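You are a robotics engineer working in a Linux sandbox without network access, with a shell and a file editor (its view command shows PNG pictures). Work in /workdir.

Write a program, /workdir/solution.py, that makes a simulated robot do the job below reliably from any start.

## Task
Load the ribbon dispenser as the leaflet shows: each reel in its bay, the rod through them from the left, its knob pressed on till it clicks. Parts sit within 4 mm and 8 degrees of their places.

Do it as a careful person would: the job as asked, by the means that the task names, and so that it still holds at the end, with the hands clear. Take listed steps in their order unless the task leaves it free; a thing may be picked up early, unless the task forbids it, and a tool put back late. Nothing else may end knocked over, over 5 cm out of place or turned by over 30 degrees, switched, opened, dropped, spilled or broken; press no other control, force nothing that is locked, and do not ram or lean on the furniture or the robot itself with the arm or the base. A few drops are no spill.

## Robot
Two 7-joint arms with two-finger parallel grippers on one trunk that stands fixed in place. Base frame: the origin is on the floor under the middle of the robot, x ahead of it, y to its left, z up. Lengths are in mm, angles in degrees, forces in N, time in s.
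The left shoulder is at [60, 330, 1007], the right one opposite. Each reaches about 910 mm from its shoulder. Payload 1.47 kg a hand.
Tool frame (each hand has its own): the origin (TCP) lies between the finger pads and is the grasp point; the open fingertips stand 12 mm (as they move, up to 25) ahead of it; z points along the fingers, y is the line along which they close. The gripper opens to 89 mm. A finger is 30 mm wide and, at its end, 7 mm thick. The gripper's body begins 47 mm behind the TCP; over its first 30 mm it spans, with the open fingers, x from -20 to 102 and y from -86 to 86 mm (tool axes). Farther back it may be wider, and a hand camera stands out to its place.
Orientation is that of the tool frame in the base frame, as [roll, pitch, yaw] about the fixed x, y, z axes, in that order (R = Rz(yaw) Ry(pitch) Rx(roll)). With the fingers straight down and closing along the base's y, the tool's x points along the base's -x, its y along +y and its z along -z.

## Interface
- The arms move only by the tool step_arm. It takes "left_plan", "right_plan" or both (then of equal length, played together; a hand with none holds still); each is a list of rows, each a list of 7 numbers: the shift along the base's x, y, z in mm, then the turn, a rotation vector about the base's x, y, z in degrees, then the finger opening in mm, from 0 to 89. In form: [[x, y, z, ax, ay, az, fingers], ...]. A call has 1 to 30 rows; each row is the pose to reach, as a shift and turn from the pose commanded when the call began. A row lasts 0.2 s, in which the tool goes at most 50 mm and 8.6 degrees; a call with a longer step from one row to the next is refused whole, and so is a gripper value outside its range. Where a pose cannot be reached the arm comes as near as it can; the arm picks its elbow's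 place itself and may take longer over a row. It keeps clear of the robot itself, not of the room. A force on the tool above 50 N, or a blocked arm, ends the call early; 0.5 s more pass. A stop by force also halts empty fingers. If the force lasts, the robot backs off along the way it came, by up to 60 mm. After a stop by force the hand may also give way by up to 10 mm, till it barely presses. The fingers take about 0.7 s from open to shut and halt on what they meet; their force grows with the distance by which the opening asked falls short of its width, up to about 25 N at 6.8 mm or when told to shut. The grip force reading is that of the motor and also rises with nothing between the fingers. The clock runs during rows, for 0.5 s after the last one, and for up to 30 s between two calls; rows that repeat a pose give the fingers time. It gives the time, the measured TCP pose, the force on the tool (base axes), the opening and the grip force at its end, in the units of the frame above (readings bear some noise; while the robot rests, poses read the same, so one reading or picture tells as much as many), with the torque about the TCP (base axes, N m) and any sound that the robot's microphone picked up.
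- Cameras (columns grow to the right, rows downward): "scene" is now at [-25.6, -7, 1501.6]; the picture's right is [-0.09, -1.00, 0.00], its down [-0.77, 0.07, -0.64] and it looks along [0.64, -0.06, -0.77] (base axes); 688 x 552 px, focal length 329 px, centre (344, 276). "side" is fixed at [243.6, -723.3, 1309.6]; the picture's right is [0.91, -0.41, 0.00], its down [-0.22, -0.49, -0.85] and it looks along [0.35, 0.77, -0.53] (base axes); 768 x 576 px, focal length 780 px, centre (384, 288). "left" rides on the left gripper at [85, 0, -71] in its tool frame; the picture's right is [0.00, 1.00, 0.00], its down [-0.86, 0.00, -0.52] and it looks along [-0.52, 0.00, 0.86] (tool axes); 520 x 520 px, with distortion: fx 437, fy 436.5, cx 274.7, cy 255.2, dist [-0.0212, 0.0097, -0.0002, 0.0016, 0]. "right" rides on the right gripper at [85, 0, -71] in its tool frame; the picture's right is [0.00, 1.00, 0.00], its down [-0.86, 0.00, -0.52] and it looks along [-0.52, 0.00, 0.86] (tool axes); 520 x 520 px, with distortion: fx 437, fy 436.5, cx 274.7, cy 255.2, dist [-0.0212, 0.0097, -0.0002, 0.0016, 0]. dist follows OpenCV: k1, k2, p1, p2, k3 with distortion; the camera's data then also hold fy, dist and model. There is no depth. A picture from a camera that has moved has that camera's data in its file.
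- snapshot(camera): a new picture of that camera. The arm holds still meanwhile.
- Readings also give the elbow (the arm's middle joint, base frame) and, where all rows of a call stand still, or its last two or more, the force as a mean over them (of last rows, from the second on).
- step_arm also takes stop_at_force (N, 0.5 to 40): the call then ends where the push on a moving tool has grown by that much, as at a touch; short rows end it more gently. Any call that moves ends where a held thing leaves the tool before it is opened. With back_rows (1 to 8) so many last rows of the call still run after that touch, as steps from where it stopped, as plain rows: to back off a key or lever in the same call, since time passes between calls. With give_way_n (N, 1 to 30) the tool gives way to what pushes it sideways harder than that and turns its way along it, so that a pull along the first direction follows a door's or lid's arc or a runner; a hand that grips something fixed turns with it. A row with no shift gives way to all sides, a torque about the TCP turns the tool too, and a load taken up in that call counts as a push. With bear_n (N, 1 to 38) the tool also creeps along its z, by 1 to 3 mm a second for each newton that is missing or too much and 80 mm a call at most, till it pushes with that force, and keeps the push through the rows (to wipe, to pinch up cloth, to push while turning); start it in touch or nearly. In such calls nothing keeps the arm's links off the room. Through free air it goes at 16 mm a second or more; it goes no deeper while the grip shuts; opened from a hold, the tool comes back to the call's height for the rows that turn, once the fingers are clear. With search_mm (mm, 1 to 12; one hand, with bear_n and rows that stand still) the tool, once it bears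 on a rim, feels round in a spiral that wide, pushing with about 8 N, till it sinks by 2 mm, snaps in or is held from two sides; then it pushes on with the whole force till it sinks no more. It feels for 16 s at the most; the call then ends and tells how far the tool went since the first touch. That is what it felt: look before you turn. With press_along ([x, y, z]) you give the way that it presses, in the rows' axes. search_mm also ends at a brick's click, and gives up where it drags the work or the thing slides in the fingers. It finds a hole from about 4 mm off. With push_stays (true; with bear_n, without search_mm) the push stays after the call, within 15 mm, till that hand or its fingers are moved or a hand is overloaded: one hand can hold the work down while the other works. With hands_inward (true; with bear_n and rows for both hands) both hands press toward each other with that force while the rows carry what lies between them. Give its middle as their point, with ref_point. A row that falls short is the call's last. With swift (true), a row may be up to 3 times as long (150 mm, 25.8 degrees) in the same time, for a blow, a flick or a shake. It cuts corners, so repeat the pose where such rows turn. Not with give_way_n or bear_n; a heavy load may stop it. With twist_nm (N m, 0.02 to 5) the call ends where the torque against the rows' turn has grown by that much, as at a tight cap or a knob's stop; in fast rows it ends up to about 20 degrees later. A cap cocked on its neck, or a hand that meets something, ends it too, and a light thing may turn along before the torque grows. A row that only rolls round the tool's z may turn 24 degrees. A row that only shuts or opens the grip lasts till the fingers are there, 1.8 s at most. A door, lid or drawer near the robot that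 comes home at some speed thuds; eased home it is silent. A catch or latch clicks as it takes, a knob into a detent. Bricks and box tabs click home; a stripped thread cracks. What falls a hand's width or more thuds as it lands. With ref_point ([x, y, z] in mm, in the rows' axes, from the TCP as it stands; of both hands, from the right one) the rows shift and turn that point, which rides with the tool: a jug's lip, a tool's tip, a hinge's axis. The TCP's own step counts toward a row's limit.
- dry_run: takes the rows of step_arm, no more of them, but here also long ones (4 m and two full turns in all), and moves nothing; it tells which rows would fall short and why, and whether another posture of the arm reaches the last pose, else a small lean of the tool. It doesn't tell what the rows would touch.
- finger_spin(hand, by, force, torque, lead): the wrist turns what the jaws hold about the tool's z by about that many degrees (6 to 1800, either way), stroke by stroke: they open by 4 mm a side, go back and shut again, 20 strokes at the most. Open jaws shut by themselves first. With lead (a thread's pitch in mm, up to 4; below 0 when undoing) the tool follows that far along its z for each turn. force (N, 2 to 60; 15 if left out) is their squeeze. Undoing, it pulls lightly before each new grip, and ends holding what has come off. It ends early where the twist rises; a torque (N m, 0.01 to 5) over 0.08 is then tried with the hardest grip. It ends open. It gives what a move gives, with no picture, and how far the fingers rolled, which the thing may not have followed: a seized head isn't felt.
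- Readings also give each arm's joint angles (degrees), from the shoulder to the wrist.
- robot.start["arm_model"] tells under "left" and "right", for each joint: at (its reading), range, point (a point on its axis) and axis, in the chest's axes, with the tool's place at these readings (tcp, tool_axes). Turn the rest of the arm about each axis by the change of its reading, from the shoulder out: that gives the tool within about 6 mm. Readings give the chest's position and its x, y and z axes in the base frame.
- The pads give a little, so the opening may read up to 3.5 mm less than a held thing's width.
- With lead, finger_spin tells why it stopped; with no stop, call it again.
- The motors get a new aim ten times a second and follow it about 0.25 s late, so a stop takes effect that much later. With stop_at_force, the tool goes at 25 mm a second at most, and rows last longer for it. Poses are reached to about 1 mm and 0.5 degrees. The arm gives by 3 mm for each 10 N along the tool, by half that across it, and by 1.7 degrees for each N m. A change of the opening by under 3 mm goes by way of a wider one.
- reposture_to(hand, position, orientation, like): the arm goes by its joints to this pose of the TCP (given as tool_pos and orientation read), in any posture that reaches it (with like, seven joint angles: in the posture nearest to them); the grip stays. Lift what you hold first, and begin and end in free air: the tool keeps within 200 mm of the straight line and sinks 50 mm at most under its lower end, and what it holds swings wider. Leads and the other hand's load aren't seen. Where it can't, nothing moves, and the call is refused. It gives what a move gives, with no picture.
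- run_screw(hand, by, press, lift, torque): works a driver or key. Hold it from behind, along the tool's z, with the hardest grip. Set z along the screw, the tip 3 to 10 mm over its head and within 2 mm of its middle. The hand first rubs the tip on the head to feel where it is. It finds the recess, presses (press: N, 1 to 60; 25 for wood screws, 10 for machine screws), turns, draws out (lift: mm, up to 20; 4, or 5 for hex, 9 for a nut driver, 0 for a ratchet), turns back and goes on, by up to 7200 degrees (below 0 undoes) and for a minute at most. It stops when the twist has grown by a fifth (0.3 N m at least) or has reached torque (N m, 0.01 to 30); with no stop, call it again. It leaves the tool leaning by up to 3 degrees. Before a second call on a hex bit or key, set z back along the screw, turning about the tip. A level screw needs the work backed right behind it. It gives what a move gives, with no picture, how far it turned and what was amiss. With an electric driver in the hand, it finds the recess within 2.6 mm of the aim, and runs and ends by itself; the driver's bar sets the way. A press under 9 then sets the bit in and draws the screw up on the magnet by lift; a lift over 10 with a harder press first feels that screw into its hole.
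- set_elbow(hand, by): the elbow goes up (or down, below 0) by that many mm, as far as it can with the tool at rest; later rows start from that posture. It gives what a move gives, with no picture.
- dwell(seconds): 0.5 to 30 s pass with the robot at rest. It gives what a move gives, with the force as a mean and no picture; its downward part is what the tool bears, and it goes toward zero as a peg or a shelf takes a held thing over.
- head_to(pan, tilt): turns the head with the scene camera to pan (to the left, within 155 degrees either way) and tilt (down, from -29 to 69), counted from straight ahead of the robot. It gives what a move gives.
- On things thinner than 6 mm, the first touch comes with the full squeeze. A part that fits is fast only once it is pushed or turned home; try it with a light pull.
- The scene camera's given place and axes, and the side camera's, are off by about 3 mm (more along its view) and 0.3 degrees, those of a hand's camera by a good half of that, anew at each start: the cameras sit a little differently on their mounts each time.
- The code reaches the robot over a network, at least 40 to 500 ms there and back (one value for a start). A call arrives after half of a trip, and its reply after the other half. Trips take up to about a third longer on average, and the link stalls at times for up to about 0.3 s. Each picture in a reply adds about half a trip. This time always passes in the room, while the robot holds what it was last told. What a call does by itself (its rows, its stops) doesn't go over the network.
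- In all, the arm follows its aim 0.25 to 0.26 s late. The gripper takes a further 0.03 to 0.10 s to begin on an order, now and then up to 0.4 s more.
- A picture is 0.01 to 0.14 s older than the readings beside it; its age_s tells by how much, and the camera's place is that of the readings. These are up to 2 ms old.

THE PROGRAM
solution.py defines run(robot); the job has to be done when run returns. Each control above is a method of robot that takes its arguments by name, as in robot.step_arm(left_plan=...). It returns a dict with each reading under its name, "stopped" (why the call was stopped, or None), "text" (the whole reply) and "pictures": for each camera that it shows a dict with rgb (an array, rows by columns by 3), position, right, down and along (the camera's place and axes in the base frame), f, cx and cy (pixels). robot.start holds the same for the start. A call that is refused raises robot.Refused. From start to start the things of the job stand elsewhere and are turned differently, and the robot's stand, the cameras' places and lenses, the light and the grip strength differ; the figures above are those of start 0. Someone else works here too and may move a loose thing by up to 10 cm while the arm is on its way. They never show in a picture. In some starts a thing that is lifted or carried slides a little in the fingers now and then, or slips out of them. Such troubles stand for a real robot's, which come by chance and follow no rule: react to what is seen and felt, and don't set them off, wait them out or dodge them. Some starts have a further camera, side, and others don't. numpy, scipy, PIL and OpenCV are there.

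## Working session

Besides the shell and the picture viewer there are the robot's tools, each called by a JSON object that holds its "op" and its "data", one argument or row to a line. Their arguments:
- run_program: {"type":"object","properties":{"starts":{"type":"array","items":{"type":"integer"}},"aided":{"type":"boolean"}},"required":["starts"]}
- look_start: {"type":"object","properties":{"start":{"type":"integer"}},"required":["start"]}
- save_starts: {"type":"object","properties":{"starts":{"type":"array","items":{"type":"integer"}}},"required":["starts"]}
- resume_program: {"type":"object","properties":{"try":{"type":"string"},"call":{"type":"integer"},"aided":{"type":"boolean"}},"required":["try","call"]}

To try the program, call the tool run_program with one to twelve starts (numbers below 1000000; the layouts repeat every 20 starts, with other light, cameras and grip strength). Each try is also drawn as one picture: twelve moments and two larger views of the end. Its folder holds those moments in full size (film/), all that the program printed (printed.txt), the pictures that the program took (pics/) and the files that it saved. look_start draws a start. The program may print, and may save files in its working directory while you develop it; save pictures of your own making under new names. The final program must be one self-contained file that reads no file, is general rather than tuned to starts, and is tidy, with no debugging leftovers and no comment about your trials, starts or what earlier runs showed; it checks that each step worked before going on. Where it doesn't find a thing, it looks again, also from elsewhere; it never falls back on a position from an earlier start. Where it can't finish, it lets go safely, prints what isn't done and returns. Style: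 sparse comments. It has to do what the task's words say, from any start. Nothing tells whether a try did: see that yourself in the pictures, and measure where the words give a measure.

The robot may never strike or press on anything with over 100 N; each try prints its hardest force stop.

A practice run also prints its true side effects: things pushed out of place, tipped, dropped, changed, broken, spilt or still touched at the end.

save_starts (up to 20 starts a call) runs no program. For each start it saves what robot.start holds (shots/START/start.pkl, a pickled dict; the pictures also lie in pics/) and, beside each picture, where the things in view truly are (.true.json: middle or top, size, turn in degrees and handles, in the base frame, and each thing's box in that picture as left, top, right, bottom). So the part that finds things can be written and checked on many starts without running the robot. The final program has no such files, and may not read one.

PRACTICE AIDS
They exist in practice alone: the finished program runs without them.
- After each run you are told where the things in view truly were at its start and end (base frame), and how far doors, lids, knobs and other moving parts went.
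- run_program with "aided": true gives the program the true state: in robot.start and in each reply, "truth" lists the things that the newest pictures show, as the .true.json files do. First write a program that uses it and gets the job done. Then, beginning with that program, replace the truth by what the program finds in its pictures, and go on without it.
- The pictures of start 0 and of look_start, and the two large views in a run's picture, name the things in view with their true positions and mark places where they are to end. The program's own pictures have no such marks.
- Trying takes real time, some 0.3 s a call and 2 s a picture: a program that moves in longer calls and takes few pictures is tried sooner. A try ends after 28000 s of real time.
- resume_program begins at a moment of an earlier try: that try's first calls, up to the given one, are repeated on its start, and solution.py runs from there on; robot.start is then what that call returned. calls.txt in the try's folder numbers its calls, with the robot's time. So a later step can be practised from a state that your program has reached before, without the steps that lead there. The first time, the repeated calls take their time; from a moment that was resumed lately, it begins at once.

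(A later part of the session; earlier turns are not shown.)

```bash
cd /workdir && cat dev/p2_see.py dev/p3_arm.py
```

```text
from p1_geom import *  #IMPORT


class Camera:
    """How a camera is off its given place, and its colour cast; till these are measured, it is rough."""

    def __init__(self, rough=False):
        self.error, self.tinge, self.rough = Pose(), np.zeros(2), rough


class View:
    """One picture, with the means to find and measure bodies in it."""

    def __init__(self, picture, camera, given, bodies, hands):
        self.camera, self.given, self.bodies, self.hands = camera, given, bodies, hands
        self.f = np.array([picture['f'], picture.get('fy', picture['f'])], float)
        self.c = np.array([picture['cx'], picture['cy']], float)
        rgb = np.asarray(picture['rgb'], np.float32)
        self.extent = np.array(rgb.shape[1::-1])
        if 'dist' in picture:
            K = np.r_[np.c_[np.diag(self.f), self.c], [Z]]
            maps = cv2.initUndistortRectifyMap(K, np.array(picture['dist'], float), None, K,
                                               rgb.shape[1::-1], cv2.CV_32FC1)
            rgb = cv2.remap(rgb, *maps, cv2.INTER_CUBIC, borderMode=cv2.BORDER_REPLICATE).clip(0, 255)
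        self.rgb = rgb  #DEV
        self.light = cv2.GaussianBlur((rgb / 255) ** 2.2, (0, 0), 0.7)
        log = np.log(cv2.GaussianBlur(rgb, (0, 0), 0.9) + 10)
        self.chroma, self.bright = log[..., ::2] - log[..., 1:2] - camera.tinge, log.mean(2)
        self.colours = {}

    @property
    def pose(self):
        return self.given @ self.camera.error

    def project(self, points):
        q = self.pose.inv() @ points
        return q[..., :2] / np.maximum(q[..., 2:], 1) * self.f + self.c

    def cast(self, pixel, z):
        pose = self.pose
        ray = pose.R @ np.r_[(pixel - self.c) / self.f, 1]
        return pose.p + ray * (z - pose.p[2]) / min(ray[2], -0.05)

    def scale(self, point):
        return self.f[0] / max((self.pose.inv() @ point)[2], 50)

    def sample(self, image, uv):
        u, v = np.clip(np.round(uv), 0, self.extent - 1).astype(int).T
        return image[v, u]

    def shows(self, points, *but):
        eye, uv = self.pose.p, self.project(points)
        seen = ((uv > 5) & (uv < self.extent - 6)).all(1)
        covers = [(b.shape, b.pose, -0.25) for b in self.bodies if b.local and b not in but]
        for shape, pose, grow in covers + [(shape, pose, 1.5) for shape, pose in self.hands]:
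            back = pose.inv()
            seen[seen] = ~shape.hides(back @ eye, back @ points[seen], grow)
        return seen

    def probe(self, image, body, points):
        points = body.pose @ points
        return self.sample(image, self.project(points[self.shows(points, body)]))

    def outline(self, body, pose, alone=False):
        """The body's edge points that should show, their pixels and their normals in the picture."""
        eye = pose.inv() @ self.pose.p
        points, tangents = body.shape.edges(eye)
        seen = ~body.shape.hides(eye, points)
        if not alone:
            seen[seen] = self.shows(pose @ points[seen], body)
        points, ahead = pose @ points[seen], pose @ (points + 0.1 * tangents)[seen]
        uv = self.project(points)
        return points, uv, unit(self.project(ahead) - uv)[:, ::-1] * (-1, 1)

    def edges(self, uv, normal, reach):
        """How far along each normal the four clearest edges lie, and how clear they are."""
        offsets = np.arange(-reach - 1.5, reach + 1.6, 0.5)
        profile = 0
        for aside in (-1.5, 0, 1.5):
            at = (uv + aside * normal[:, ::-1] * (-1, 1))[:, None] + offsets[:, None] * normal[:, None]
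            at = at.astype(np.float32)
            profile += cv2.remap(self.light, at[..., 0], at[..., 1], cv2.INTER_CUBIC,
                                 borderMode=cv2.BORDER_REPLICATE)
        slope = size(profile[:, 2:] - profile[:, :-2])
        before, here, after = slope[:, :-2], slope[:, 1:-1], slope[:, 2:]
        contrast = here / (size(profile[:, 2:-2]) + 0.1)
        clear = np.where((here >= before) & (here > after), contrast / (contrast + 0.08), 0)
        exact = offsets[2:-2] + 0.25 * np.clip((before - after) / (before - 2 * here + after - 1e-9), -1, 1)
        best = np.argsort(-clear, 1)[:, :4]
        return np.take_along_axis(exact, best, 1), np.take_along_axis(clear, best, 1)

    def colour(self, tint):
        """How like a tint each pixel is: log red/green, log blue/green, and the spread of both."""
        if tint not in self.colours:
            like = np.clip(2 - size((self.chroma - tint[:2]) / tint[2:]), 0, 1)
            if size(tint[:2]) < 0.2:
                like *= np.clip((self.bright - np.percentile(self.bright, 80) + 0.9) * 2, 0, 1)
            self.colours[tint] = like.astype(np.float32)
        return self.colours[tint]

    def table(self, near):
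        """The pixels that have the colour of the table top round a point."""
        cells = lattice(*[np.arange(-120, 121, 6)] * 2, [0]) + (*near[:2], TABLE)
        chroma = self.sample(self.chroma, self.project(cells[self.shows(cells)]))
        if len(chroma) < 50:
            raise Trouble('the table does not show')
        greenest = chroma[chroma[:, 0] <= np.percentile(chroma[:, 0], 40)]
        return size((self.chroma - np.median(greenest, 0)) / (0.08, 0.12)) < 1

    def vacancy(self, target):
        """A test for points near target: do they keep clear of all that shows and has no model?"""
        table = self.table(target.pose.p)
        known = [b for b in self.bodies if b is target or b.local and (b.level or b.carrier)]

        def bare(points):
            uv = self.project(points)
            free = self.sample(table, uv) | ((uv < 0) | (uv > self.extent)).any(1)
            for shape, pose in [(b.shape, b.pose) for b in known] + self.hands:
                free[~free] = shape.hides(pose.inv() @ self.pose.p, pose.inv() @ points[~free], 3)
            return free

        def vacant(points):
            for share in (0, 0.5, 1):
                points = points[~bare(points - share * np.outer(points[:, 2] - TABLE, Z))]
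            return len(points) < 3
        return vacant

    def match(self, body):
        """From 0 to 1: how well the picture bears out the body's pose."""
        _, uv, normal = self.outline(body, body.pose)
        skin, moat = (self.probe(self.colour(body.tint), body, points) for points in (body.shape.skin, body.shape.moat))
        if len(uv) < 15 or not body.level and (body.pose @ body.shape.corners)[:, 2].min() < TABLE - 8:
            return 0.0
        offset, clear = self.edges(uv, normal, 2)
        tinted = min(1, 0.3 + 1.4 * (skin.sum() + 0.5) / (len(skin) + 1))
        apart = 1 - 0.5 * moat.sum() / (len(moat) + 1)
        return (clear * np.exp(-0.5 * offset ** 2)).max(1).mean() * tinted * apart

    def spots(self, body, near, within, most):
        """Places on the table where there is a patch of the body's colour and size."""
        family = [b for b in self.bodies if body in (b, b.carrier)]
        like, r = np.max([self.colour(b.tint) for b in family], 0), body.radius * self.scale(near)
        patch = cv2.GaussianBlur(like, (0, 0), 0.6 * r) - cv2.GaussianBlur(like, (0, 0), 1.5 * r)
        peaks = (patch > 0.06) & (patch >= cv2.dilate(patch, np.ones((int(r) * 2 + 1,) * 2)))
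        v, u = np.nonzero(peaks)
        places = [self.cast(np.array([u[i], v[i]]), TABLE + body.middle) for i in np.argsort(-patch[v, u])]
        places = [p for p in places if size((p - near)[:2]) < within]
        return [p for p in places if self.shows(p[None] + 8 * Z, *family)[0]][:most]

    def evidence(self, body, blur):
        """Maps of edges in eight directions, and one of the body's colour."""
        feature = np.dstack([self.bright, 1.5 * self.chroma]).astype(np.float32)
        gx, gy = (cv2.Sobel(feature, cv2.CV_32F, *d) / 8 for d in ((1, 0), (0, 1)))
        along = [size(gx * np.cos(t) + gy * np.sin(t)) for t in np.arange(8) * np.pi / 8]
        maps, kernel = [], np.ones((int(blur) * 2 + 1,) * 2)
        for i in range(8):
            edge = np.maximum(along[i] - along[i - 4], 0).astype(np.float32)
            maps.append(cv2.GaussianBlur(cv2.dilate(edge / (edge + 0.03), kernel), (0, 0), blur))
        return np.array(maps + [self.colour(body.tint)])

    def guesses(self, body, maps, spot, lies, span, step):
        """The best place round a spot for each way the body may lie."""
        camera, found = self.pose, []
        square = lattice(*[np.arange(-span, span + 0.1, step)] * 2, [0])
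        for R, heights in lies:
            rise = body.middle if isinstance(body, Stand) else 0
            centres = [self.cast(self.project(spot), TABLE + h + rise) - rise * Z for h in heights]
            places = np.vstack([square + c for c in centres])
            pose = Pose(np.mean(centres, 0), R)
            points, _, normal = self.outline(body, pose, alone=True)
            skip = len(points) // 100 + 1
            kind = np.round(np.arctan2(normal[::skip, 1], normal[::skip, 0]) * 8 / np.pi).astype(int) % 8
            n, m = len(kind), len(body.shape.skin)
            spokes = (np.r_[points[::skip], pose @ body.shape.skin] - pose.p) @ camera.R
            q = (camera.inv() @ places).astype(np.float32)[:, None] + spokes.astype(np.float32)
            u, v = (np.clip(q[..., i] / q[..., 2] * self.f[i] + self.c[i] + 0.5, 0, self.extent[i] - 1).astype(int)
                    for i in (0, 1))
            score = maps[np.r_[kind, [8] * m], v, u] @ np.r_[[1 / n] * n, [0.4 / m] * m]
            found.append((score.max(), Pose(places[score.argmax()], R)))
        return found

    def choose(self, body, guesses, reach, needed):
        before, best = body.local, (needed, None)
        for _, pose in sorted(guesses, key=lambda guess: -guess[0])[:6]:
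            body.pose = pose
            fit([body], [self], (reach + 3, 4, 2))
            best = max(best, (self.match(body), body.local), key=lambda pair: pair[0])
        body.local = best[1] or before
        self.best = best[0]  #DEV
        return best[1] is not None

    def find(self, body, near, within, needed):
        step = 4.0 if body.level else 2.5
        blur = max(1.0, 0.5 * step * self.scale(near))
        maps, guesses = self.evidence(body, blur), []
        for spot in self.spots(body, near, within, 6 if isinstance(body, Rod) else 2):
            guesses += self.guesses(body, maps, spot, body.lies(), 0.7 * body.radius, step)
        return self.choose(body, guesses, max(3, 2 * blur), needed)

    def find_near(self, body, rotations):
        middle = body.pose.p
        lies = [(R, middle[2] - TABLE + np.array([-5, 0, 5])) for R in rotations]
        guesses = self.guesses(body, self.evidence(body, 3), middle, lies, 16, 2)
        return self.choose(body, guesses, 6, body.sure)

    def hole(self, knob):
        """Above 0 if the end of the knob that faces the camera is the one with the hole."""
        eye = knob.pose.inv() @ self.pose.p
        inner, outer = (self.sample(self.bright, self.project(knob.pose @ knob.shape.ring(12 * np.sign(eye[0]), r)[0]))
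                        for r in (2.5, 6.6))
        return np.median(outer) - np.median(inner) - 0.15

    def find_leaflet(self, leaflet, near):
        lies = [(turn(yaw * Z), [0.0]) for yaw in range(-105, -74, 3)]
        guesses = self.guesses(leaflet, self.evidence(leaflet, 1.5), near, lies, 220, 6)
        return self.choose(leaflet, guesses, 3, 0.4)


def best_step(J, offsets, clear, prior, moved, reach):
    """Of many starting points, the step that lays the most model edges on picture edges."""
    n, k = J.shape
    outer = (J[:, :, None] * J[:, None]).reshape(n, -1)
    scatter = np.linalg.cholesky(np.linalg.inv(J.T @ J * k / n / (reach / 2) ** 2 + 4 * np.diag(prior)))
    steps = np.random.default_rng(0).normal(size=(60 if reach > 2 else 1, k)) @ scatter.T
    steps[0] = 0
    for width in np.geomspace(max(0.8, reach / 3), 0.7, 7):
        miss = (offsets - (steps @ J.T)[..., None]).astype(np.float32)
        like = clear * np.exp(-0.5 * (miss / np.float32(width)) ** 2)
        pick = like.argmax(2)[..., None]
        miss, weight = (np.take_along_axis(a, pick, 2)[..., 0] for a in (miss, like))
        stiffness = (weight @ outer).reshape(-1, k, k) + np.diag(prior)
        steps += np.linalg.solve(stiffness, ((weight * miss) @ J - prior * (moved + steps))[..., None])[..., 0]
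    return steps[(weight.sum(1) - (moved + steps) ** 2 @ prior).argmax()]


def fit(bodies, views, reaches=(5, 3, 2), camera=None):
    """Moves the bodies, and the camera on its mount if one is given, till model and picture edges agree."""
    n = 6 * len(bodies)
    rough = not camera and any(view.camera.rough for view in views)
    slack = [(20, 20, 4 if rough else 0.001, 0.001, 0.001, 20) if b.level else (10, 10, 10, 8, 8, 8) for b in bodies]
    for body in bodies:
        if body.level and not rough:
            body.drop()
    prior = 1 / np.r_[np.ravel(slack), [2.5] * 3 + [0.2] * 3 if camera else []] ** 2
    for reach in reaches:
        found = []
        for view, (i, body) in itertools.product(views, enumerate(bodies)):
            points, uv, normal = view.outline(body, body.pose)
            if len(uv):
                q, lean = view.pose.inv() @ points, normal * view.f
                pull = np.c_[lean, -(lean * q[:, :2]).sum(1) / q[:, 2]] / q[:, 2:]
                outer = pull @ view.pose.R.T
                J = np.zeros((len(uv), len(prior)))
                J[:, 6 * i:6 * i + 6] = np.c_[outer, np.radians(np.cross(points - body.pose.p, outer))]
                if view.camera is camera:
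                    J[:, n:] = -np.c_[pull, np.radians(np.cross(q, pull))]
                found.append((J, *view.edges(uv, normal, reach)))
        if not found:
            return
        moved = np.r_[np.zeros(n), Pose().step_to(camera.error) if camera else []]
        step = best_step(*map(np.vstack, zip(*found)), prior, moved, reach)
        for body, pose in [(b, b.pose.nudged(step[6 * i:6 * i + 6])) for i, b in enumerate(bodies)]:
            body.pose = pose
        if camera:
            camera.error = camera.error @ Pose().nudged(step[n:])


def fingertip(gap):
    return np.interp(gap, (0, 22, 54, 62, 75, 89), (24.5, 25, 22.2, 21, 17.5, 12))


def hand_boxes(gap):
    """The gripper as boxes in the tool frame; the first two are the ends of the fingers."""
    tip, y = fingertip(gap), gap / 2
    boxes = [(-15, 15, y, y + 7, tip - 22, tip), (-15, 15, y, y + 17, tip - 45, tip - 16),
             (-20, 20, y, y + 42, -80, tip - 45)]
    boxes = [(x0, x1, side * y0, side * y1, z0, z1) for x0, x1, y0, y1, z0, z1 in boxes for side in (1, -1)]
    return boxes + [(-40, 40, -50, 50, -110, -60), (-50, 50, -50, 50, -300, -100),
                    (-78, -40, -30, 30, -155, -95), (50, 102, -16, 16, -100, -55)]


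def hand_shape(gap, parts):
    shape = Shape()
    for box in hand_boxes(gap)[:parts]:
        shape.box(*box, edges=False)
    return shape


@functools.lru_cache(None)
def hand_points(gap):
    return np.vstack([lattice(*[np.linspace(a, b, int(abs(b - a) / (6 if i < 2 else 20)) + 2)
                                for a, b in np.reshape(box, (3, 2))]) for i, box in enumerate(hand_boxes(gap))])
from p2_see import *  #IMPORT


def tool(yaw, tilt=0.0):
    """Fingers down with the camera toward yaw; tilt raises the camera's side."""
    return turn(yaw * Z) @ turn(-tilt * Y) @ np.diag([1.0, -1, -1])


def placing(grip, point, direction):
    """The tool pose that sets a part, held at grip, on point with its axis along direction."""
    tilt = wrap(2 * heading(grip.axis[::2])) / 2 if abs(grip.axis[1]) < 0.7 else 0
    R = tool(heading(direction) - heading(tool(0, tilt) @ grip.axis), tilt)
    R = swing(R @ grip.axis, direction) @ R
    return Pose(point - R @ grip.p, R)


def camera_pose(picture):
    axes = np.c_[picture['right'], picture['down'], picture['along']]
    return Pose(picture['position'], Rotation.from_matrix(axes).as_matrix())


class Link:
    """Calls the robot, keeps its latest readings and listens for a click."""

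    def __init__(self, robot):
        self.robot, self.readings, self.clicked = robot, robot.start, False

    def __call__(self, control, **arguments):
        try:
            reply = getattr(self.robot, control)(**arguments)
        except self.robot.Refused as refusal:
            raise Trouble(f'{control} was refused: {refusal}')
        if control != 'snapshot':
            self.readings = reply
        self.clicked |= any(sound in str(reply.get('heard')) for sound in ('snap', 'click'))
        dev_call(control, arguments, reply)  #DEV
        return reply


class Arm:
    def __init__(self, link, name):
        self.link, self.name = link, name
        self.sense = 1 if name == 'right' else -1
        start = link.readings
        self.model = {key: np.array(value) for key, value in start['arm_model'][name].items()}
        self.chest = np.array(start['chest position'])
        self.shoulder = self.chest + self.model['point'][0]
        self.rest = Pose((350, -430 * self.sense, TABLE + 290), tool(70 * self.sense))
        self.camera = Camera(rough=True)
        self.mount = self.pose.inv() @ camera_pose(link('snapshot', camera=name)['pictures'][name])
        self.aim, self.opening, self.load, self.width, self.origin = self.pose, 89, None, 0, None

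    def read(self, key):
        return np.array(self.link.readings[f'{self.name}_{key}'], float)

    @property
    def pose(self):
        return Pose(self.read('tool_pos'), Rotation.from_euler('xyz', self.read('orientation'), True).as_matrix())

    @property
    def gap(self):
        return float(self.read('finger_gap'))

    def forward(self, joints):
        model, link, points, axes = self.model, Pose(self.chest), [], []
        for axis, point, angle in zip(unit(model['axis']), model['point'], joints - model['at']):
            points.append(link @ point)
            axes.append(link.R @ axis)
            R = turn(axis * angle)
            link = link @ Pose(point - R @ point, R)
        return link @ Pose(model['tcp'], model['tool_axes'].T), np.array(points), np.array(axes)

    def posture(self, goal):
        """Joint angles for goal with the elbow up, or None."""
        bearing = heading(goal.p - self.shoulder)
        joints = np.array([self.sense * bearing, 25, 0, 100, 0, 55, self.sense * wrap(bearing - goal.yaw)])
        for _ in range(25):
            pose, points, axes = self.forward(joints)
            miss = pose.step_to(goal) * np.repeat([1, 3.5], 3)
            if size(miss) < 1:
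                joints[6] = wrap(joints[6])
                return joints
            J = np.c_[np.radians(np.cross(axes, pose.p - points)), 3.5 * axes].T
            J[:, 2] = 0
            change = np.linalg.solve(J.T @ J + 0.03 * np.eye(7), J.T @ miss)
            joints += change * min(1, 20 / np.abs(change).max())
        return None

    def reaches(self, goal, spare=1.0):
        wrist = goal @ (-150 * Z) - self.shoulder
        joints, (low, high) = self.posture(goal + 15 * spare * unit(wrist)), self.model['range'].T
        return joints is not None and np.minimum(joints - low, high - joints).min() > 18 * spare

    def spin(self, pose, wrist=0.0):
        """The tool's yaw, counted so that the last joint never has to pass its stop."""
        middle = heading(pose.p - self.shoulder) - self.sense * wrist
        return middle + wrap(heading(np.cross(Z, pose.R[:, 1])) - middle)

    def path(self, start, goal, speed=28.0):
        first = self.spin(start, self.read('joint angles')[6] if start is self.aim else 0)
        spin = self.spin(goal) - first
        if size(goal.p - start.p) < 80 and abs(wrap(spin)) < 15:
            spin = wrap(spin)
        upright = turn(-first * Z) @ start.R
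        lean = angles(turn(-(first + spin) * Z) @ goal.R @ upright.T)
        n = int(max(size(goal.p - start.p) / speed, (abs(spin) + size(lean)) / 5.3)) + 1
        t = np.arange(1, n + 1) / n
        return [Pose(start.p + (goal.p - start.p) * s, turn((first + spin * s) * Z) @ turn(lean * s) @ upright)
                for s in t - 0.09 * np.sin(2 * np.pi * t)]

    def play(self, poses, **stops):
        """Runs through poses; tells whether it got to their end."""
        while poses:
            part, poses = poses[:30], poses[30:]
            rows = [[*map(float, self.aim.step_to(pose)), self.opening] for pose in part]
            stopped = self.link('step_arm', **{f'{self.name}_plan': rows}, **stops)['stopped']
            miss = part[-1].step_to(self.pose)
            short = size(miss[:3]) > 12 or size(miss[3:]) > 4
            self.aim = self.pose if stopped or short else part[-1]
            if stopped or short:
                if self.load:
                    self.link('dwell', seconds=0.5)
                    self.check_load()
                return False
        return True

    def move(self, *goals):
        poses = [self.aim]
        for goal in goals:
            if size(poses[-1].step_to(goal)) > 0.5:
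                poses += self.path(poses[-1], goal, 22 if self.load else 28)
        if not self.play(poses[1:] + poses[-1:] * 2):
            raise Trouble(f'the {self.name} arm was stopped on its way')
        self.aim = self.aim.nudged(0.5 * self.aim.step_to(self.pose))
        self.check_load()

    def settle(self, goal, within, across=np.zeros(3)):
        """Corrects the pose; along the direction across it has to be twice as exact."""
        for _ in range(8):
            miss = self.pose.step_to(goal)
            if max(np.abs(miss[:3]).max(), 2 * abs(miss[:3] @ across), 1.6 * size(miss[3:])) < within:
                break
            if size(miss) > 6:
                self.move(goal)
            elif not self.play([self.aim.nudged(0.7 * miss)] * 2):
                raise Trouble(f'the {self.name} arm was stopped')

    def feel(self, shift, force=3.0, speed=2.0):
        """A straight move that ends at a touch; tells whether it went all the way."""
        n = int(size(shift) / speed) + 1
        free = self.play([self.aim + shift * i / n for i in range(1, n + 1)], stop_at_force=force)
        self.check_load()
        return free

    def relax(self):
        """Takes back any push that the hand exerts."""
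        self.play([self.pose] * 3)
        self.check_load()

    def fingers(self, opening):
        self.opening = opening
        if abs(self.gap - opening) > 2:
            self.play([self.aim] * 3)

    def take(self, body, width):
        self.fingers(0)
        if abs(self.gap - width) > 4:
            self.fingers(min(89, width + 22))
            raise Trouble(f'the fingers missed the {body.name}')
        body.ride(self)
        self.load, self.width, self.origin = body, self.gap, None

    def release(self, carrier=None):
        body, self.load = self.load, None
        body.ride(carrier)
        self.fingers(min(89, int(self.width) + 20))

    def check_load(self):
        if self.load and self.gap < self.width - 8:
            body = self.load
            self.release()
            body.drop()
            raise Trouble(f'the {body.name} slipped out of the fingers')

    def straighten(self):
        """Takes the rest pose with the elbow up."""
        orientation = Rotation.from_matrix(self.rest.R).as_euler('xyz', True)
        self.link('reposture_to', hand=self.name, position=self.rest.p.tolist(),
                  orientation=orientation.tolist(), like=self.posture(self.rest).tolist())
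        self.aim = self.pose
```

```bash
cd /workdir && sed -n 1,380p dev/p4_job.py
```

```text
from p3_arm import *  #IMPORT


class Workplace:
    """Looks for things, and moves the hands and what they hold among them."""

    def __init__(self, robot):
        self.link = Link(robot)
        self.arms = self.left, self.right = Arm(self.link, 'left'), Arm(self.link, 'right')
        self.stand, self.rod, self.knob, self.leaflet = Stand(), Rod(), Knob(), Leaflet()
        self.reels = [Reel('red reel', 18, -34.6, (0.92, 0.05, 0.25, 0.12)),
                      Reel('pink reel', 34, -4.0, (0.45, 0.12, 0.11, 0.09)),
                      Reel('purple reel', 26, 30.6, (0.26, 0.43, 0.11, 0.14))]
        self.bodies = [self.stand, *self.reels, self.rod, self.knob, self.leaflet]
        self.middle, self.tried, self.misses, self.setbacks = np.array([620, -50, TABLE + 25]), [], 0, 0
        self.overview = self.distances = self.clutter = None

    def other(self, arm):
        return self.left if arm is self.right else self.right

    def nearest(self, point):
        return sorted(self.arms, key=lambda arm: size((arm.shoulder - point)[:2]))

    def loaded(self):
        return [body for body in self.bodies if body.carrier is self.stand]

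    def on_axis(self, x, z=HOLE):
        return self.stand.pose @ (x, 0, z)

    def snap(self, arm=None):
        name = arm.name if arm else 'scene'
        self.link('dwell', seconds=0.5)
        picture = self.link('snapshot', camera=name)['pictures'][name]
        given = camera_pose(picture)
        if arm:
            given.p = arm.pose @ arm.mount.p
            arm.check_load()
        hands = [(hand_shape(a.gap, 6 if a is arm else 10), a.pose) for a in self.arms]
        return View(picture, arm.camera if arm else Camera(), given, self.bodies, hands)

    def points(self, arm, pose, gap=None):
        points, body = hand_points(round(arm.gap) if gap is None else gap), arm.load
        return pose @ (np.r_[points, body.local @ np.r_[body.shape.corners, body.shape.skin]] if body else points)

    def clear(self, points, margin, but=()):
        for body in self.bodies:
            if body.local and body not in but and not body.held:
                near = body.pose.inv() @ points
                near = near[size(near) < size(body.shape.corners).max() + margin + body.berth]
                if len(near) and body.shape.distance(near) < margin + body.berth:
                    return False
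        return points[:, 2].min() > TABLE + min(margin, 2)

    def apart(self, points, arm, pose):
        return hand_shape(arm.gap, 10).distance(pose.inv() @ points) > 35

    def raised(self, arm, pose, extra=0):
        height = TABLE + (arm.load.height if arm.load else 95) + extra
        return pose + Z * max(0, height - self.points(arm, pose)[:, 2].min())

    def travel(self, arm, goal, alone=True):
        """Up as far as needed, across and gently down."""
        if alone:
            self.park(self.other(arm))
        for wary, back, extra in itertools.product((True, False), (0, -60, -130), (0, 20, 40, 80)):
            start, end = self.raised(arm, arm.aim, extra), self.raised(arm, goal, extra)
            stops = start, start + back * X, end + back * X, end
            way = arm.path(*stops[1:3], 12)
            if (all(self.clear(self.points(arm, pose), 5) for pose in way)
                    and all(arm.reaches(pose, 0.1) for pose in way[::4] if wary)):
                break
        else:
            raise Trouble(f'there is no free way for the {arm.name} hand')
        if end.p[2] < goal.p[2] + 12:
            return arm.move(*stops, goal)
        arm.move(*stops)
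        if not arm.feel(goal.p - arm.aim.p, 6, 5):
            raise Trouble(f'the {arm.name} hand met something on its way down')

    def park(self, arm):
        self.unload(arm)
        if size(arm.pose.step_to(arm.rest)) > 15:
            self.travel(arm, arm.rest, alone=False)
            if abs(arm.read('joint angles')[2]) > 20:
                arm.straighten()

    def look(self, arm, target, toward, distance=215, slope=58, beside=()):
        """A picture of target, taken looking toward a heading or as near to it as the arm can."""
        choices = []
        for aside, steeper, yaw in lattice(range(-180, 180, 15), (-10, 0, 12), range(-100, 101, 50)):
            sight = turn((toward + aside) * Z) @ turn((slope + steeper) * Y) @ X
            R = tool(toward + aside + 180 + yaw)
            R = swing(R @ arm.mount.R[:, 2], sight) @ R
            cost = abs(aside) + abs(steeper) + between(R[:, 2], -Z)
            choices.append((cost, Pose(target - distance * sight - R @ arm.mount.p, R)))
        for _, pose in sorted(choices, key=lambda choice: choice[0]):
            points = self.points(arm, pose, 89)
            if (points[:, 2].min() > TABLE + 70 and self.clear(points, 15) and arm.reaches(pose)
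                    and all(self.apart(points, self.other(arm), there) for there in beside)):
                arm.opening = 89
                self.travel(arm, pose, alone=not beside)
                return self.snap(arm)
        raise Trouble(f'the {arm.name} camera cannot get a view')

    def survey(self):
        """Pictures the table, and maps its edges and what is on it besides the stand."""
        for arm in self.arms:
            self.park(arm)
        view = self.overview = self.snap()
        if self.stand.local:
            back = self.stand.pose.inv()
            free = view.sample(view.table(self.stand.pose.p), view.project(CELLS))
            free |= self.stand.shape.hides(back @ view.pose.p, back @ CELLS, 12)
            free = cv2.medianBlur(free.reshape(len(GRID[0]), -1).astype(np.uint8), 3)
            inward = np.cumsum(free, 0)
            self.clutter = (free == 0) & (inward > 5)
            # The table's front face looks like 20 mm more of its top.
            self.distances = CELL * cv2.distanceTransform(np.pad(free & (inward > 5), 1), cv2.DIST_L2, 5)[1:-1, 1:-1]
            dev_image('room', self.distances)  #DEV

    def hints(self, body):
        if body.local:
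            yield body.pose.p[:2]
        for _ in range(2):
            self.survey()
            yield from (spot[:2] for spot in self.overview.spots(body, self.middle, 480, 2))
        yield from (self.middle + lattice([0], [150, -150, 0, 300, -300], [0]))[:, :2]

    def locate(self, body, hand=None, side=0):
        """Finds a body with a hand camera; gives the arm and its picture."""
        for n, hint in enumerate(self.hints(body), side + self.misses):
            spot = np.r_[hint, TABLE + body.middle]
            for _ in range(2):
                arm = self.nearest(spot)[0]
                if hand and size((hand.shoulder - spot)[:2]) < 725:
                    arm = hand
                view = self.look(arm, spot, arm.sense * (-50, -130, 60)[n % 3], 230)
                if not self.search(body, view, spot):
                    break
                off, spot[:2] = size((body.pose.p - spot)[:2]), body.pose.p[:2]
                if off < 45:
                    return arm, view
        self.misses += 1
        raise Trouble(f'the {body.name} was not found')

    def search(self, body, view, spot):
        there = self.track(body, view)
        moved = view.find(body, spot, 170, view.match(body) + 0.02 if there else body.sure)
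        if moved and body is self.stand:
            self.orient([view])
        if moved: dev_note('search', body, view)  #DEV
        return there or moved

    def likeliest(self, body, poses, views):
        """Of several poses of a body, takes the one that suits it and its contents best."""
        family, found = [b for b in self.bodies if body in (b, b.carrier)], []
        for body.pose in poses:
            fit([body], views)
            found.append((sum(view.match(b) for view in views for b in family), body.pose))
        body.pose = max(found, key=lambda pair: pair[0])[1]
        dev_print('likeliest', np.array([m for m, _ in found]))  #DEV

    def orient(self, views):
        self.likeliest(self.stand, [self.stand.pose @ flat((0, 0, 0), yaw) for yaw in (0, 180)], views)

    def track(self, body, view, reach=8):
        """Refits a body near where it should be; tells whether it is there."""
        if not body.local:
            return False
        before = body.local
        fit([body], [view], (reach, 5, 2))
        dev_note('track', body, view)  #DEV
        if view.match(body) > body.sure - 0.06 * body.local.near(before, 1.5, 1.5):
            return True
        body.local = before
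        return False

    def follow(self, body, view, within=10):
        before = body.pose
        if not self.track(body, view, 14) or size(before.p - body.pose.p) > within:
            raise Trouble(f'the {body.name} is not where it was')

    def calibrate(self, arm):
        """Finds how the camera sits on the hand, from three views of the stand."""
        if not arm.camera.rough:
            return
        stand = self.stand
        seen, view = self.locate(stand, arm)
        found = [(view, stand.pose.p, view.match(stand))] if seen is arm else []
        for toward in (-50, -150, 80)[len(found):]:
            view = self.look(arm, self.on_axis(0, 25), arm.sense * (toward + 15 * (self.setbacks % 3)))
            if not self.search(stand, view, self.on_axis(0, 25)):
                raise Trouble('the stand is not where it was')
            found.append((view, stand.pose.p, view.match(stand)))
        views, places, matches = zip(*found)
        unknowns = np.vstack([np.c_[X, Y, -view.pose.R] for view in views])
        x, y, *shift = np.linalg.lstsq(unknowns, np.ravel(np.array(places) - TABLE * Z), rcond=None)[0]
        stand.pose, arm.camera.error, arm.camera.rough = flat((x, y, TABLE), stand.pose.yaw), Pose(shift), False
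        fit([stand], views, (5, 3, 2), arm.camera)
        self.orient(views)
        fit([stand], views, (4, 2), arm.camera)
        dev_note(f'calibrate {Pose().step_to(arm.camera.error)} {np.array(matches)}', stand, *views)  #DEV
        if any(view.match(stand) < max(stand.sure, match - 0.08) for view, match in zip(views, matches)):
            arm.camera = Camera(rough=True)
            raise Trouble('the views of the stand disagree')
        chroma = np.vstack([view.probe(view.chroma, stand, stand.shape.skin) for view in views])
        arm.camera.tinge = np.clip(np.median(chroma, 0) - stand.tint[:2], -0.12, 0.12)

    def room(self, points):
        return self.distances[cell(points)]

    def space(self, points):
        outside = np.abs(self.stand.pose.inv() @ points)[..., :2] - (80, 42)
        return np.minimum(self.room(points), size(np.maximum(outside, 0)))

    def stretch(self, points, arms=()):
        return np.max([size((points - arm.shoulder)[..., :2]) for arm in arms or self.arms], 0)

    def grips(self, body):
        """Tool poses that close across a round part's diameter, or on its ends; the firmest first."""
        pose, tip, choices = body.pose, fingertip(body.width), []
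        line = np.linspace(-1, 1, 12) * (0.7 * body.radius if body.by_ends else body.half)
        lying = abs(pose.axis[2]) < 0.85
        if body.by_ends and (not lying or body is self.rod):
            return []
        bottom = (pose @ body.shape.ring(0, body.radius)[0])[:, 2].min() - body.half * abs(pose.axis[2])
        floor = bottom + body.sunk if lying and bottom > TABLE + 5 else max(bottom, TABLE) + 2.5
        across, deep = lattice(np.arange(-18, 18.1, 1.5), np.arange(-3, 19, 1.0)).T
        yaws = pose.yaw + 90 * body.by_ends + np.arange(0, 360, 180 if lying else 30)
        for yaw, tilt in lattice(yaws, range(-30, 61, 10)):
            R = tool(yaw, tilt)
            along = pose.axis * (pose.axis @ R[:, 1])
            R = swing(R[:, 1], unit(along if body.by_ends else R[:, 1] - along)) @ R
            x, _, z = X if body.by_ends else pose.axis @ R
            covered = (np.clip((16 - np.abs(across[:, None] + x * line)) / 2, 0, 1)
                       * np.clip((deep[:, None] - z * line + 1) / 7, 0, 1)).mean(1)
            places = pose.p - np.c_[across, 0 * deep, tip - deep] @ R.T
            lowest = places[:, 2] + tip * R[2, 2] - 15 * abs(R[2, 0]) - (body.width / 2 + 18) * abs(R[2, 1])
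            worth = covered - 0.01 * np.abs(across) - 0.004 * abs(tilt - body.tilt) - 0.003 * np.abs(deep - 8)
            good = np.flatnonzero((lowest >= floor) & (covered > 0.25))
            while len(good):
                best = good[worth[good].argmax()]
                choices.append((worth[best], Pose(places[best], R)))
                good = good[size(places[good] - places[best]) > (2.5 if lying else 6)]
        return [pose for _, pose in sorted(choices, key=lambda choice: -choice[0])]

    def fits(self, body, pose, margin):
        """Whether the hand has room there, both shut on the body and opened."""
        shut, opened = (hand_points(gap) for gap in (body.width, body.width + 22))
        housing = pose @ opened[opened[:, 2] < -50]
        return (not self.clutter[cell(housing[housing[:, 2] < TABLE + 42])].any()
                and all(self.clear(pose @ points, margin, [body]) for points in (shut, opened)))

    def plan(self, arm, body, uses, suits):
        """A grip that suits, and is free here and at one of the tool poses that uses gives for it."""
        known, useless = {}, set()

        def reaches(pose):
            key = (*pose.R.round(1).ravel(), *pose.p // 50)
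            if key not in known:
                known[key] = arm.reaches(pose, 0.8) and arm.reaches(self.raised(arm, pose), 0.4)
            return known[key]

        for pose in self.grips(body):
            grip = pose.inv() @ body.pose
            kind = (*grip.p.round(), *grip.axis.round(1))
            if kind not in useless and reaches(pose) and suits(pose) and self.fits(body, pose, 2):
                if any(reaches(use) and self.fits(body, use, 2) for use in uses(grip)):
                    return pose
                useless.add(kind)
        return None

    def pick(self, arm, body, view, uses, height):
        """Takes a part that view shows, with unknown things in mind up to height; tells whether there was a grip."""
        opening, vacant = body.width + 22, view.vacancy(body)
        cradled = abs(body.pose.axis[2]) < 0.12 and body.pose.p[2] > TABLE + body.radius + 5 and not body.by_ends

        def suits(pose):
            points = pose @ hand_points(opening)
            return (not any(pose.near(tried, 30, 25) for tried in self.tried)
                    and (cradled and pose.R[2, 2] < -0.92 or vacant(points[points[:, 2] < TABLE + height])))

        pose = self.plan(arm, body, uses, suits)
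        if pose is None:
            return False
        self.park(self.other(arm))
        self.tried.append(pose)
        arm.opening = opening
        self.travel(arm, pose @ Pose(-48 * Z))
        close, before = self.snap(arm), body.pose
        self.follow(body, close, 12)
        fit([body], [close, view], (5, 3, 2))
        if close.match(body) < body.sure:
            self.follow(body, close)
        dev_note('pick', body, close, view)  #DEV
        pose = Pose(body.pose.p, swing(before.axis, body.pose.axis)) @ (pose + -before.p)
        pose = self.plan(arm, body, uses, functools.partial(pose.near, mm=6, degrees=8)) or pose
        if not self.fits(body, pose, 0.3):
            raise Trouble(f'the {body.name} cannot be gripped as planned')
        arm.move(pose @ Pose(-32 * Z))
        if not arm.feel(pose.p - arm.pose.p, 4, 4):
            arm.move(pose @ Pose(-48 * Z))
            raise Trouble(f'the fingers met something at the {body.name}')
        arm.settle(pose, 1.0)
        arm.take(body, body.width)
        self.tried.clear()
        body.local.p[1] = 0
        self.withdraw(arm)
        if not arm.load:
            raise Trouble(f'the {body.name} holds fast')
        return True

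    def threaded(self, body):
        """How far the rod is into the stand, or the knob on the rod's end."""
        x, y, z = self.stand.pose.inv() @ body.pose @ ((TIP if body is self.rod else 12) * X)
        depth = x + WALL if body is self.rod else HOME - WALL - x
        return depth if size((y, z - HOLE)) < 8 and depth < TIP else -np.inf

    def withdraw(self, arm):
        """Raises the hand. A rod or knob is first drawn off; a part that holds fast is left on the stand."""
        part = arm.load
        if part in (self.rod, self.knob) and self.threaded(part) > -4:
            if not arm.feel(-(self.threaded(part) + 8) * part.pose.axis, 1.6 if part is self.knob else 4, 1.5):
                dev_print('pulled', self.stand.pose.inv() @ part.pose.p, self.link.clicked)  #DEV
                arm.relax()
                arm.release(self.stand)
        low = arm.aim
        rise = self.raised(arm, low).p[2] - low.p[2]
        if arm.load and rise > 1:
            arm.move(low + min(rise, 10) * Z)
            if arm.read('mean force')[2] < -2:
                arm.move(low)
                arm.release(self.stand)
        if rise > 1:
            arm.move(self.raised(arm, low))

    def measure_load(self, arm, view):
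        """Finds how the held part sits in the fingers."""
        body = arm.load
        if not self.track(body, view, 14):
            pivot = body.pose.R.T @ arm.pose.R[:, 1]
            if not view.find_near(body, [body.pose.R @ turn(pivot * pitch) for pitch in range(-60, 61, 6)]):
                raise Trouble(f'the {body.name} does not show in the fingers')
            dev_note('slid', body, view)  #DEV

    def free_spots(self, near, *arms):
        """Free places that these arms reach, the roomiest first."""
        space, stretch, spots = self.space(CELLS), self.stretch(CELLS, arms), []
        worth = (4 * np.minimum(space, 55) - 3 * np.maximum(stretch - 700, 0) - 0.1 * stretch
                 - 0.08 * size(CELLS - near) - 1000 * (space < 15))
        for _ in range(4):
            spots.append(CELLS[worth.argmax()])
            worth[size(CELLS - spots[-1]) < 30] -= 1000
        return spots

    def lays(self, body, spots, give, grip):
        """Tool poses that lay a part on its side, or up to give degrees off that for a more upright hand."""
        R = placing(grip, 0 * X, X).R
        R = turn(unit(np.cross(R[:, 2], -Z)) * min(give, between(R[:, 2], -Z))) @ R
        bottom, fingertips = ((points @ R[2]).min() for points in (grip @ body.shape.corners, hand_points(body.width)))
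        if bottom > fingertips + 2 + give / 4:
            return []
        low = Pose(R @ grip.p * (-1, -1, 0) + max(0.5 - bottom, 2.5 - fingertips) * Z, R)
        poses = [flat(spot, yaw) @ low for spot in spots for yaw in body.headings]
        return [pose for pose in poses if self.space(pose @ grip @ body.shape.skin).min() > 8]

    def resorts(self, body, arm):
        """Ways for an arm to put a part down, those first that bring it to the hand that will use it."""
        user = {self.rod: self.left, self.knob: self.right}.get(body, arm)
        shared, own = self.free_spots(body.pose.p, arm, user), self.free_spots(body.pose.p, arm)
        return [functools.partial(self.lays, body, spots, give)
                for spots, give in ((shared, 0), (shared, 22), (own, 0), (own, 22), (own, 90))]

    def let_go(self, arm, depth):
        """Lowers what the hand holds till it touches down, and leaves it there."""
        if arm.feel(-(depth - 4) * Z):
            arm.feel(-9 * Z, 1.8, 0.6)
        arm.relax()
        arm.release()
        self.withdraw(arm)
```

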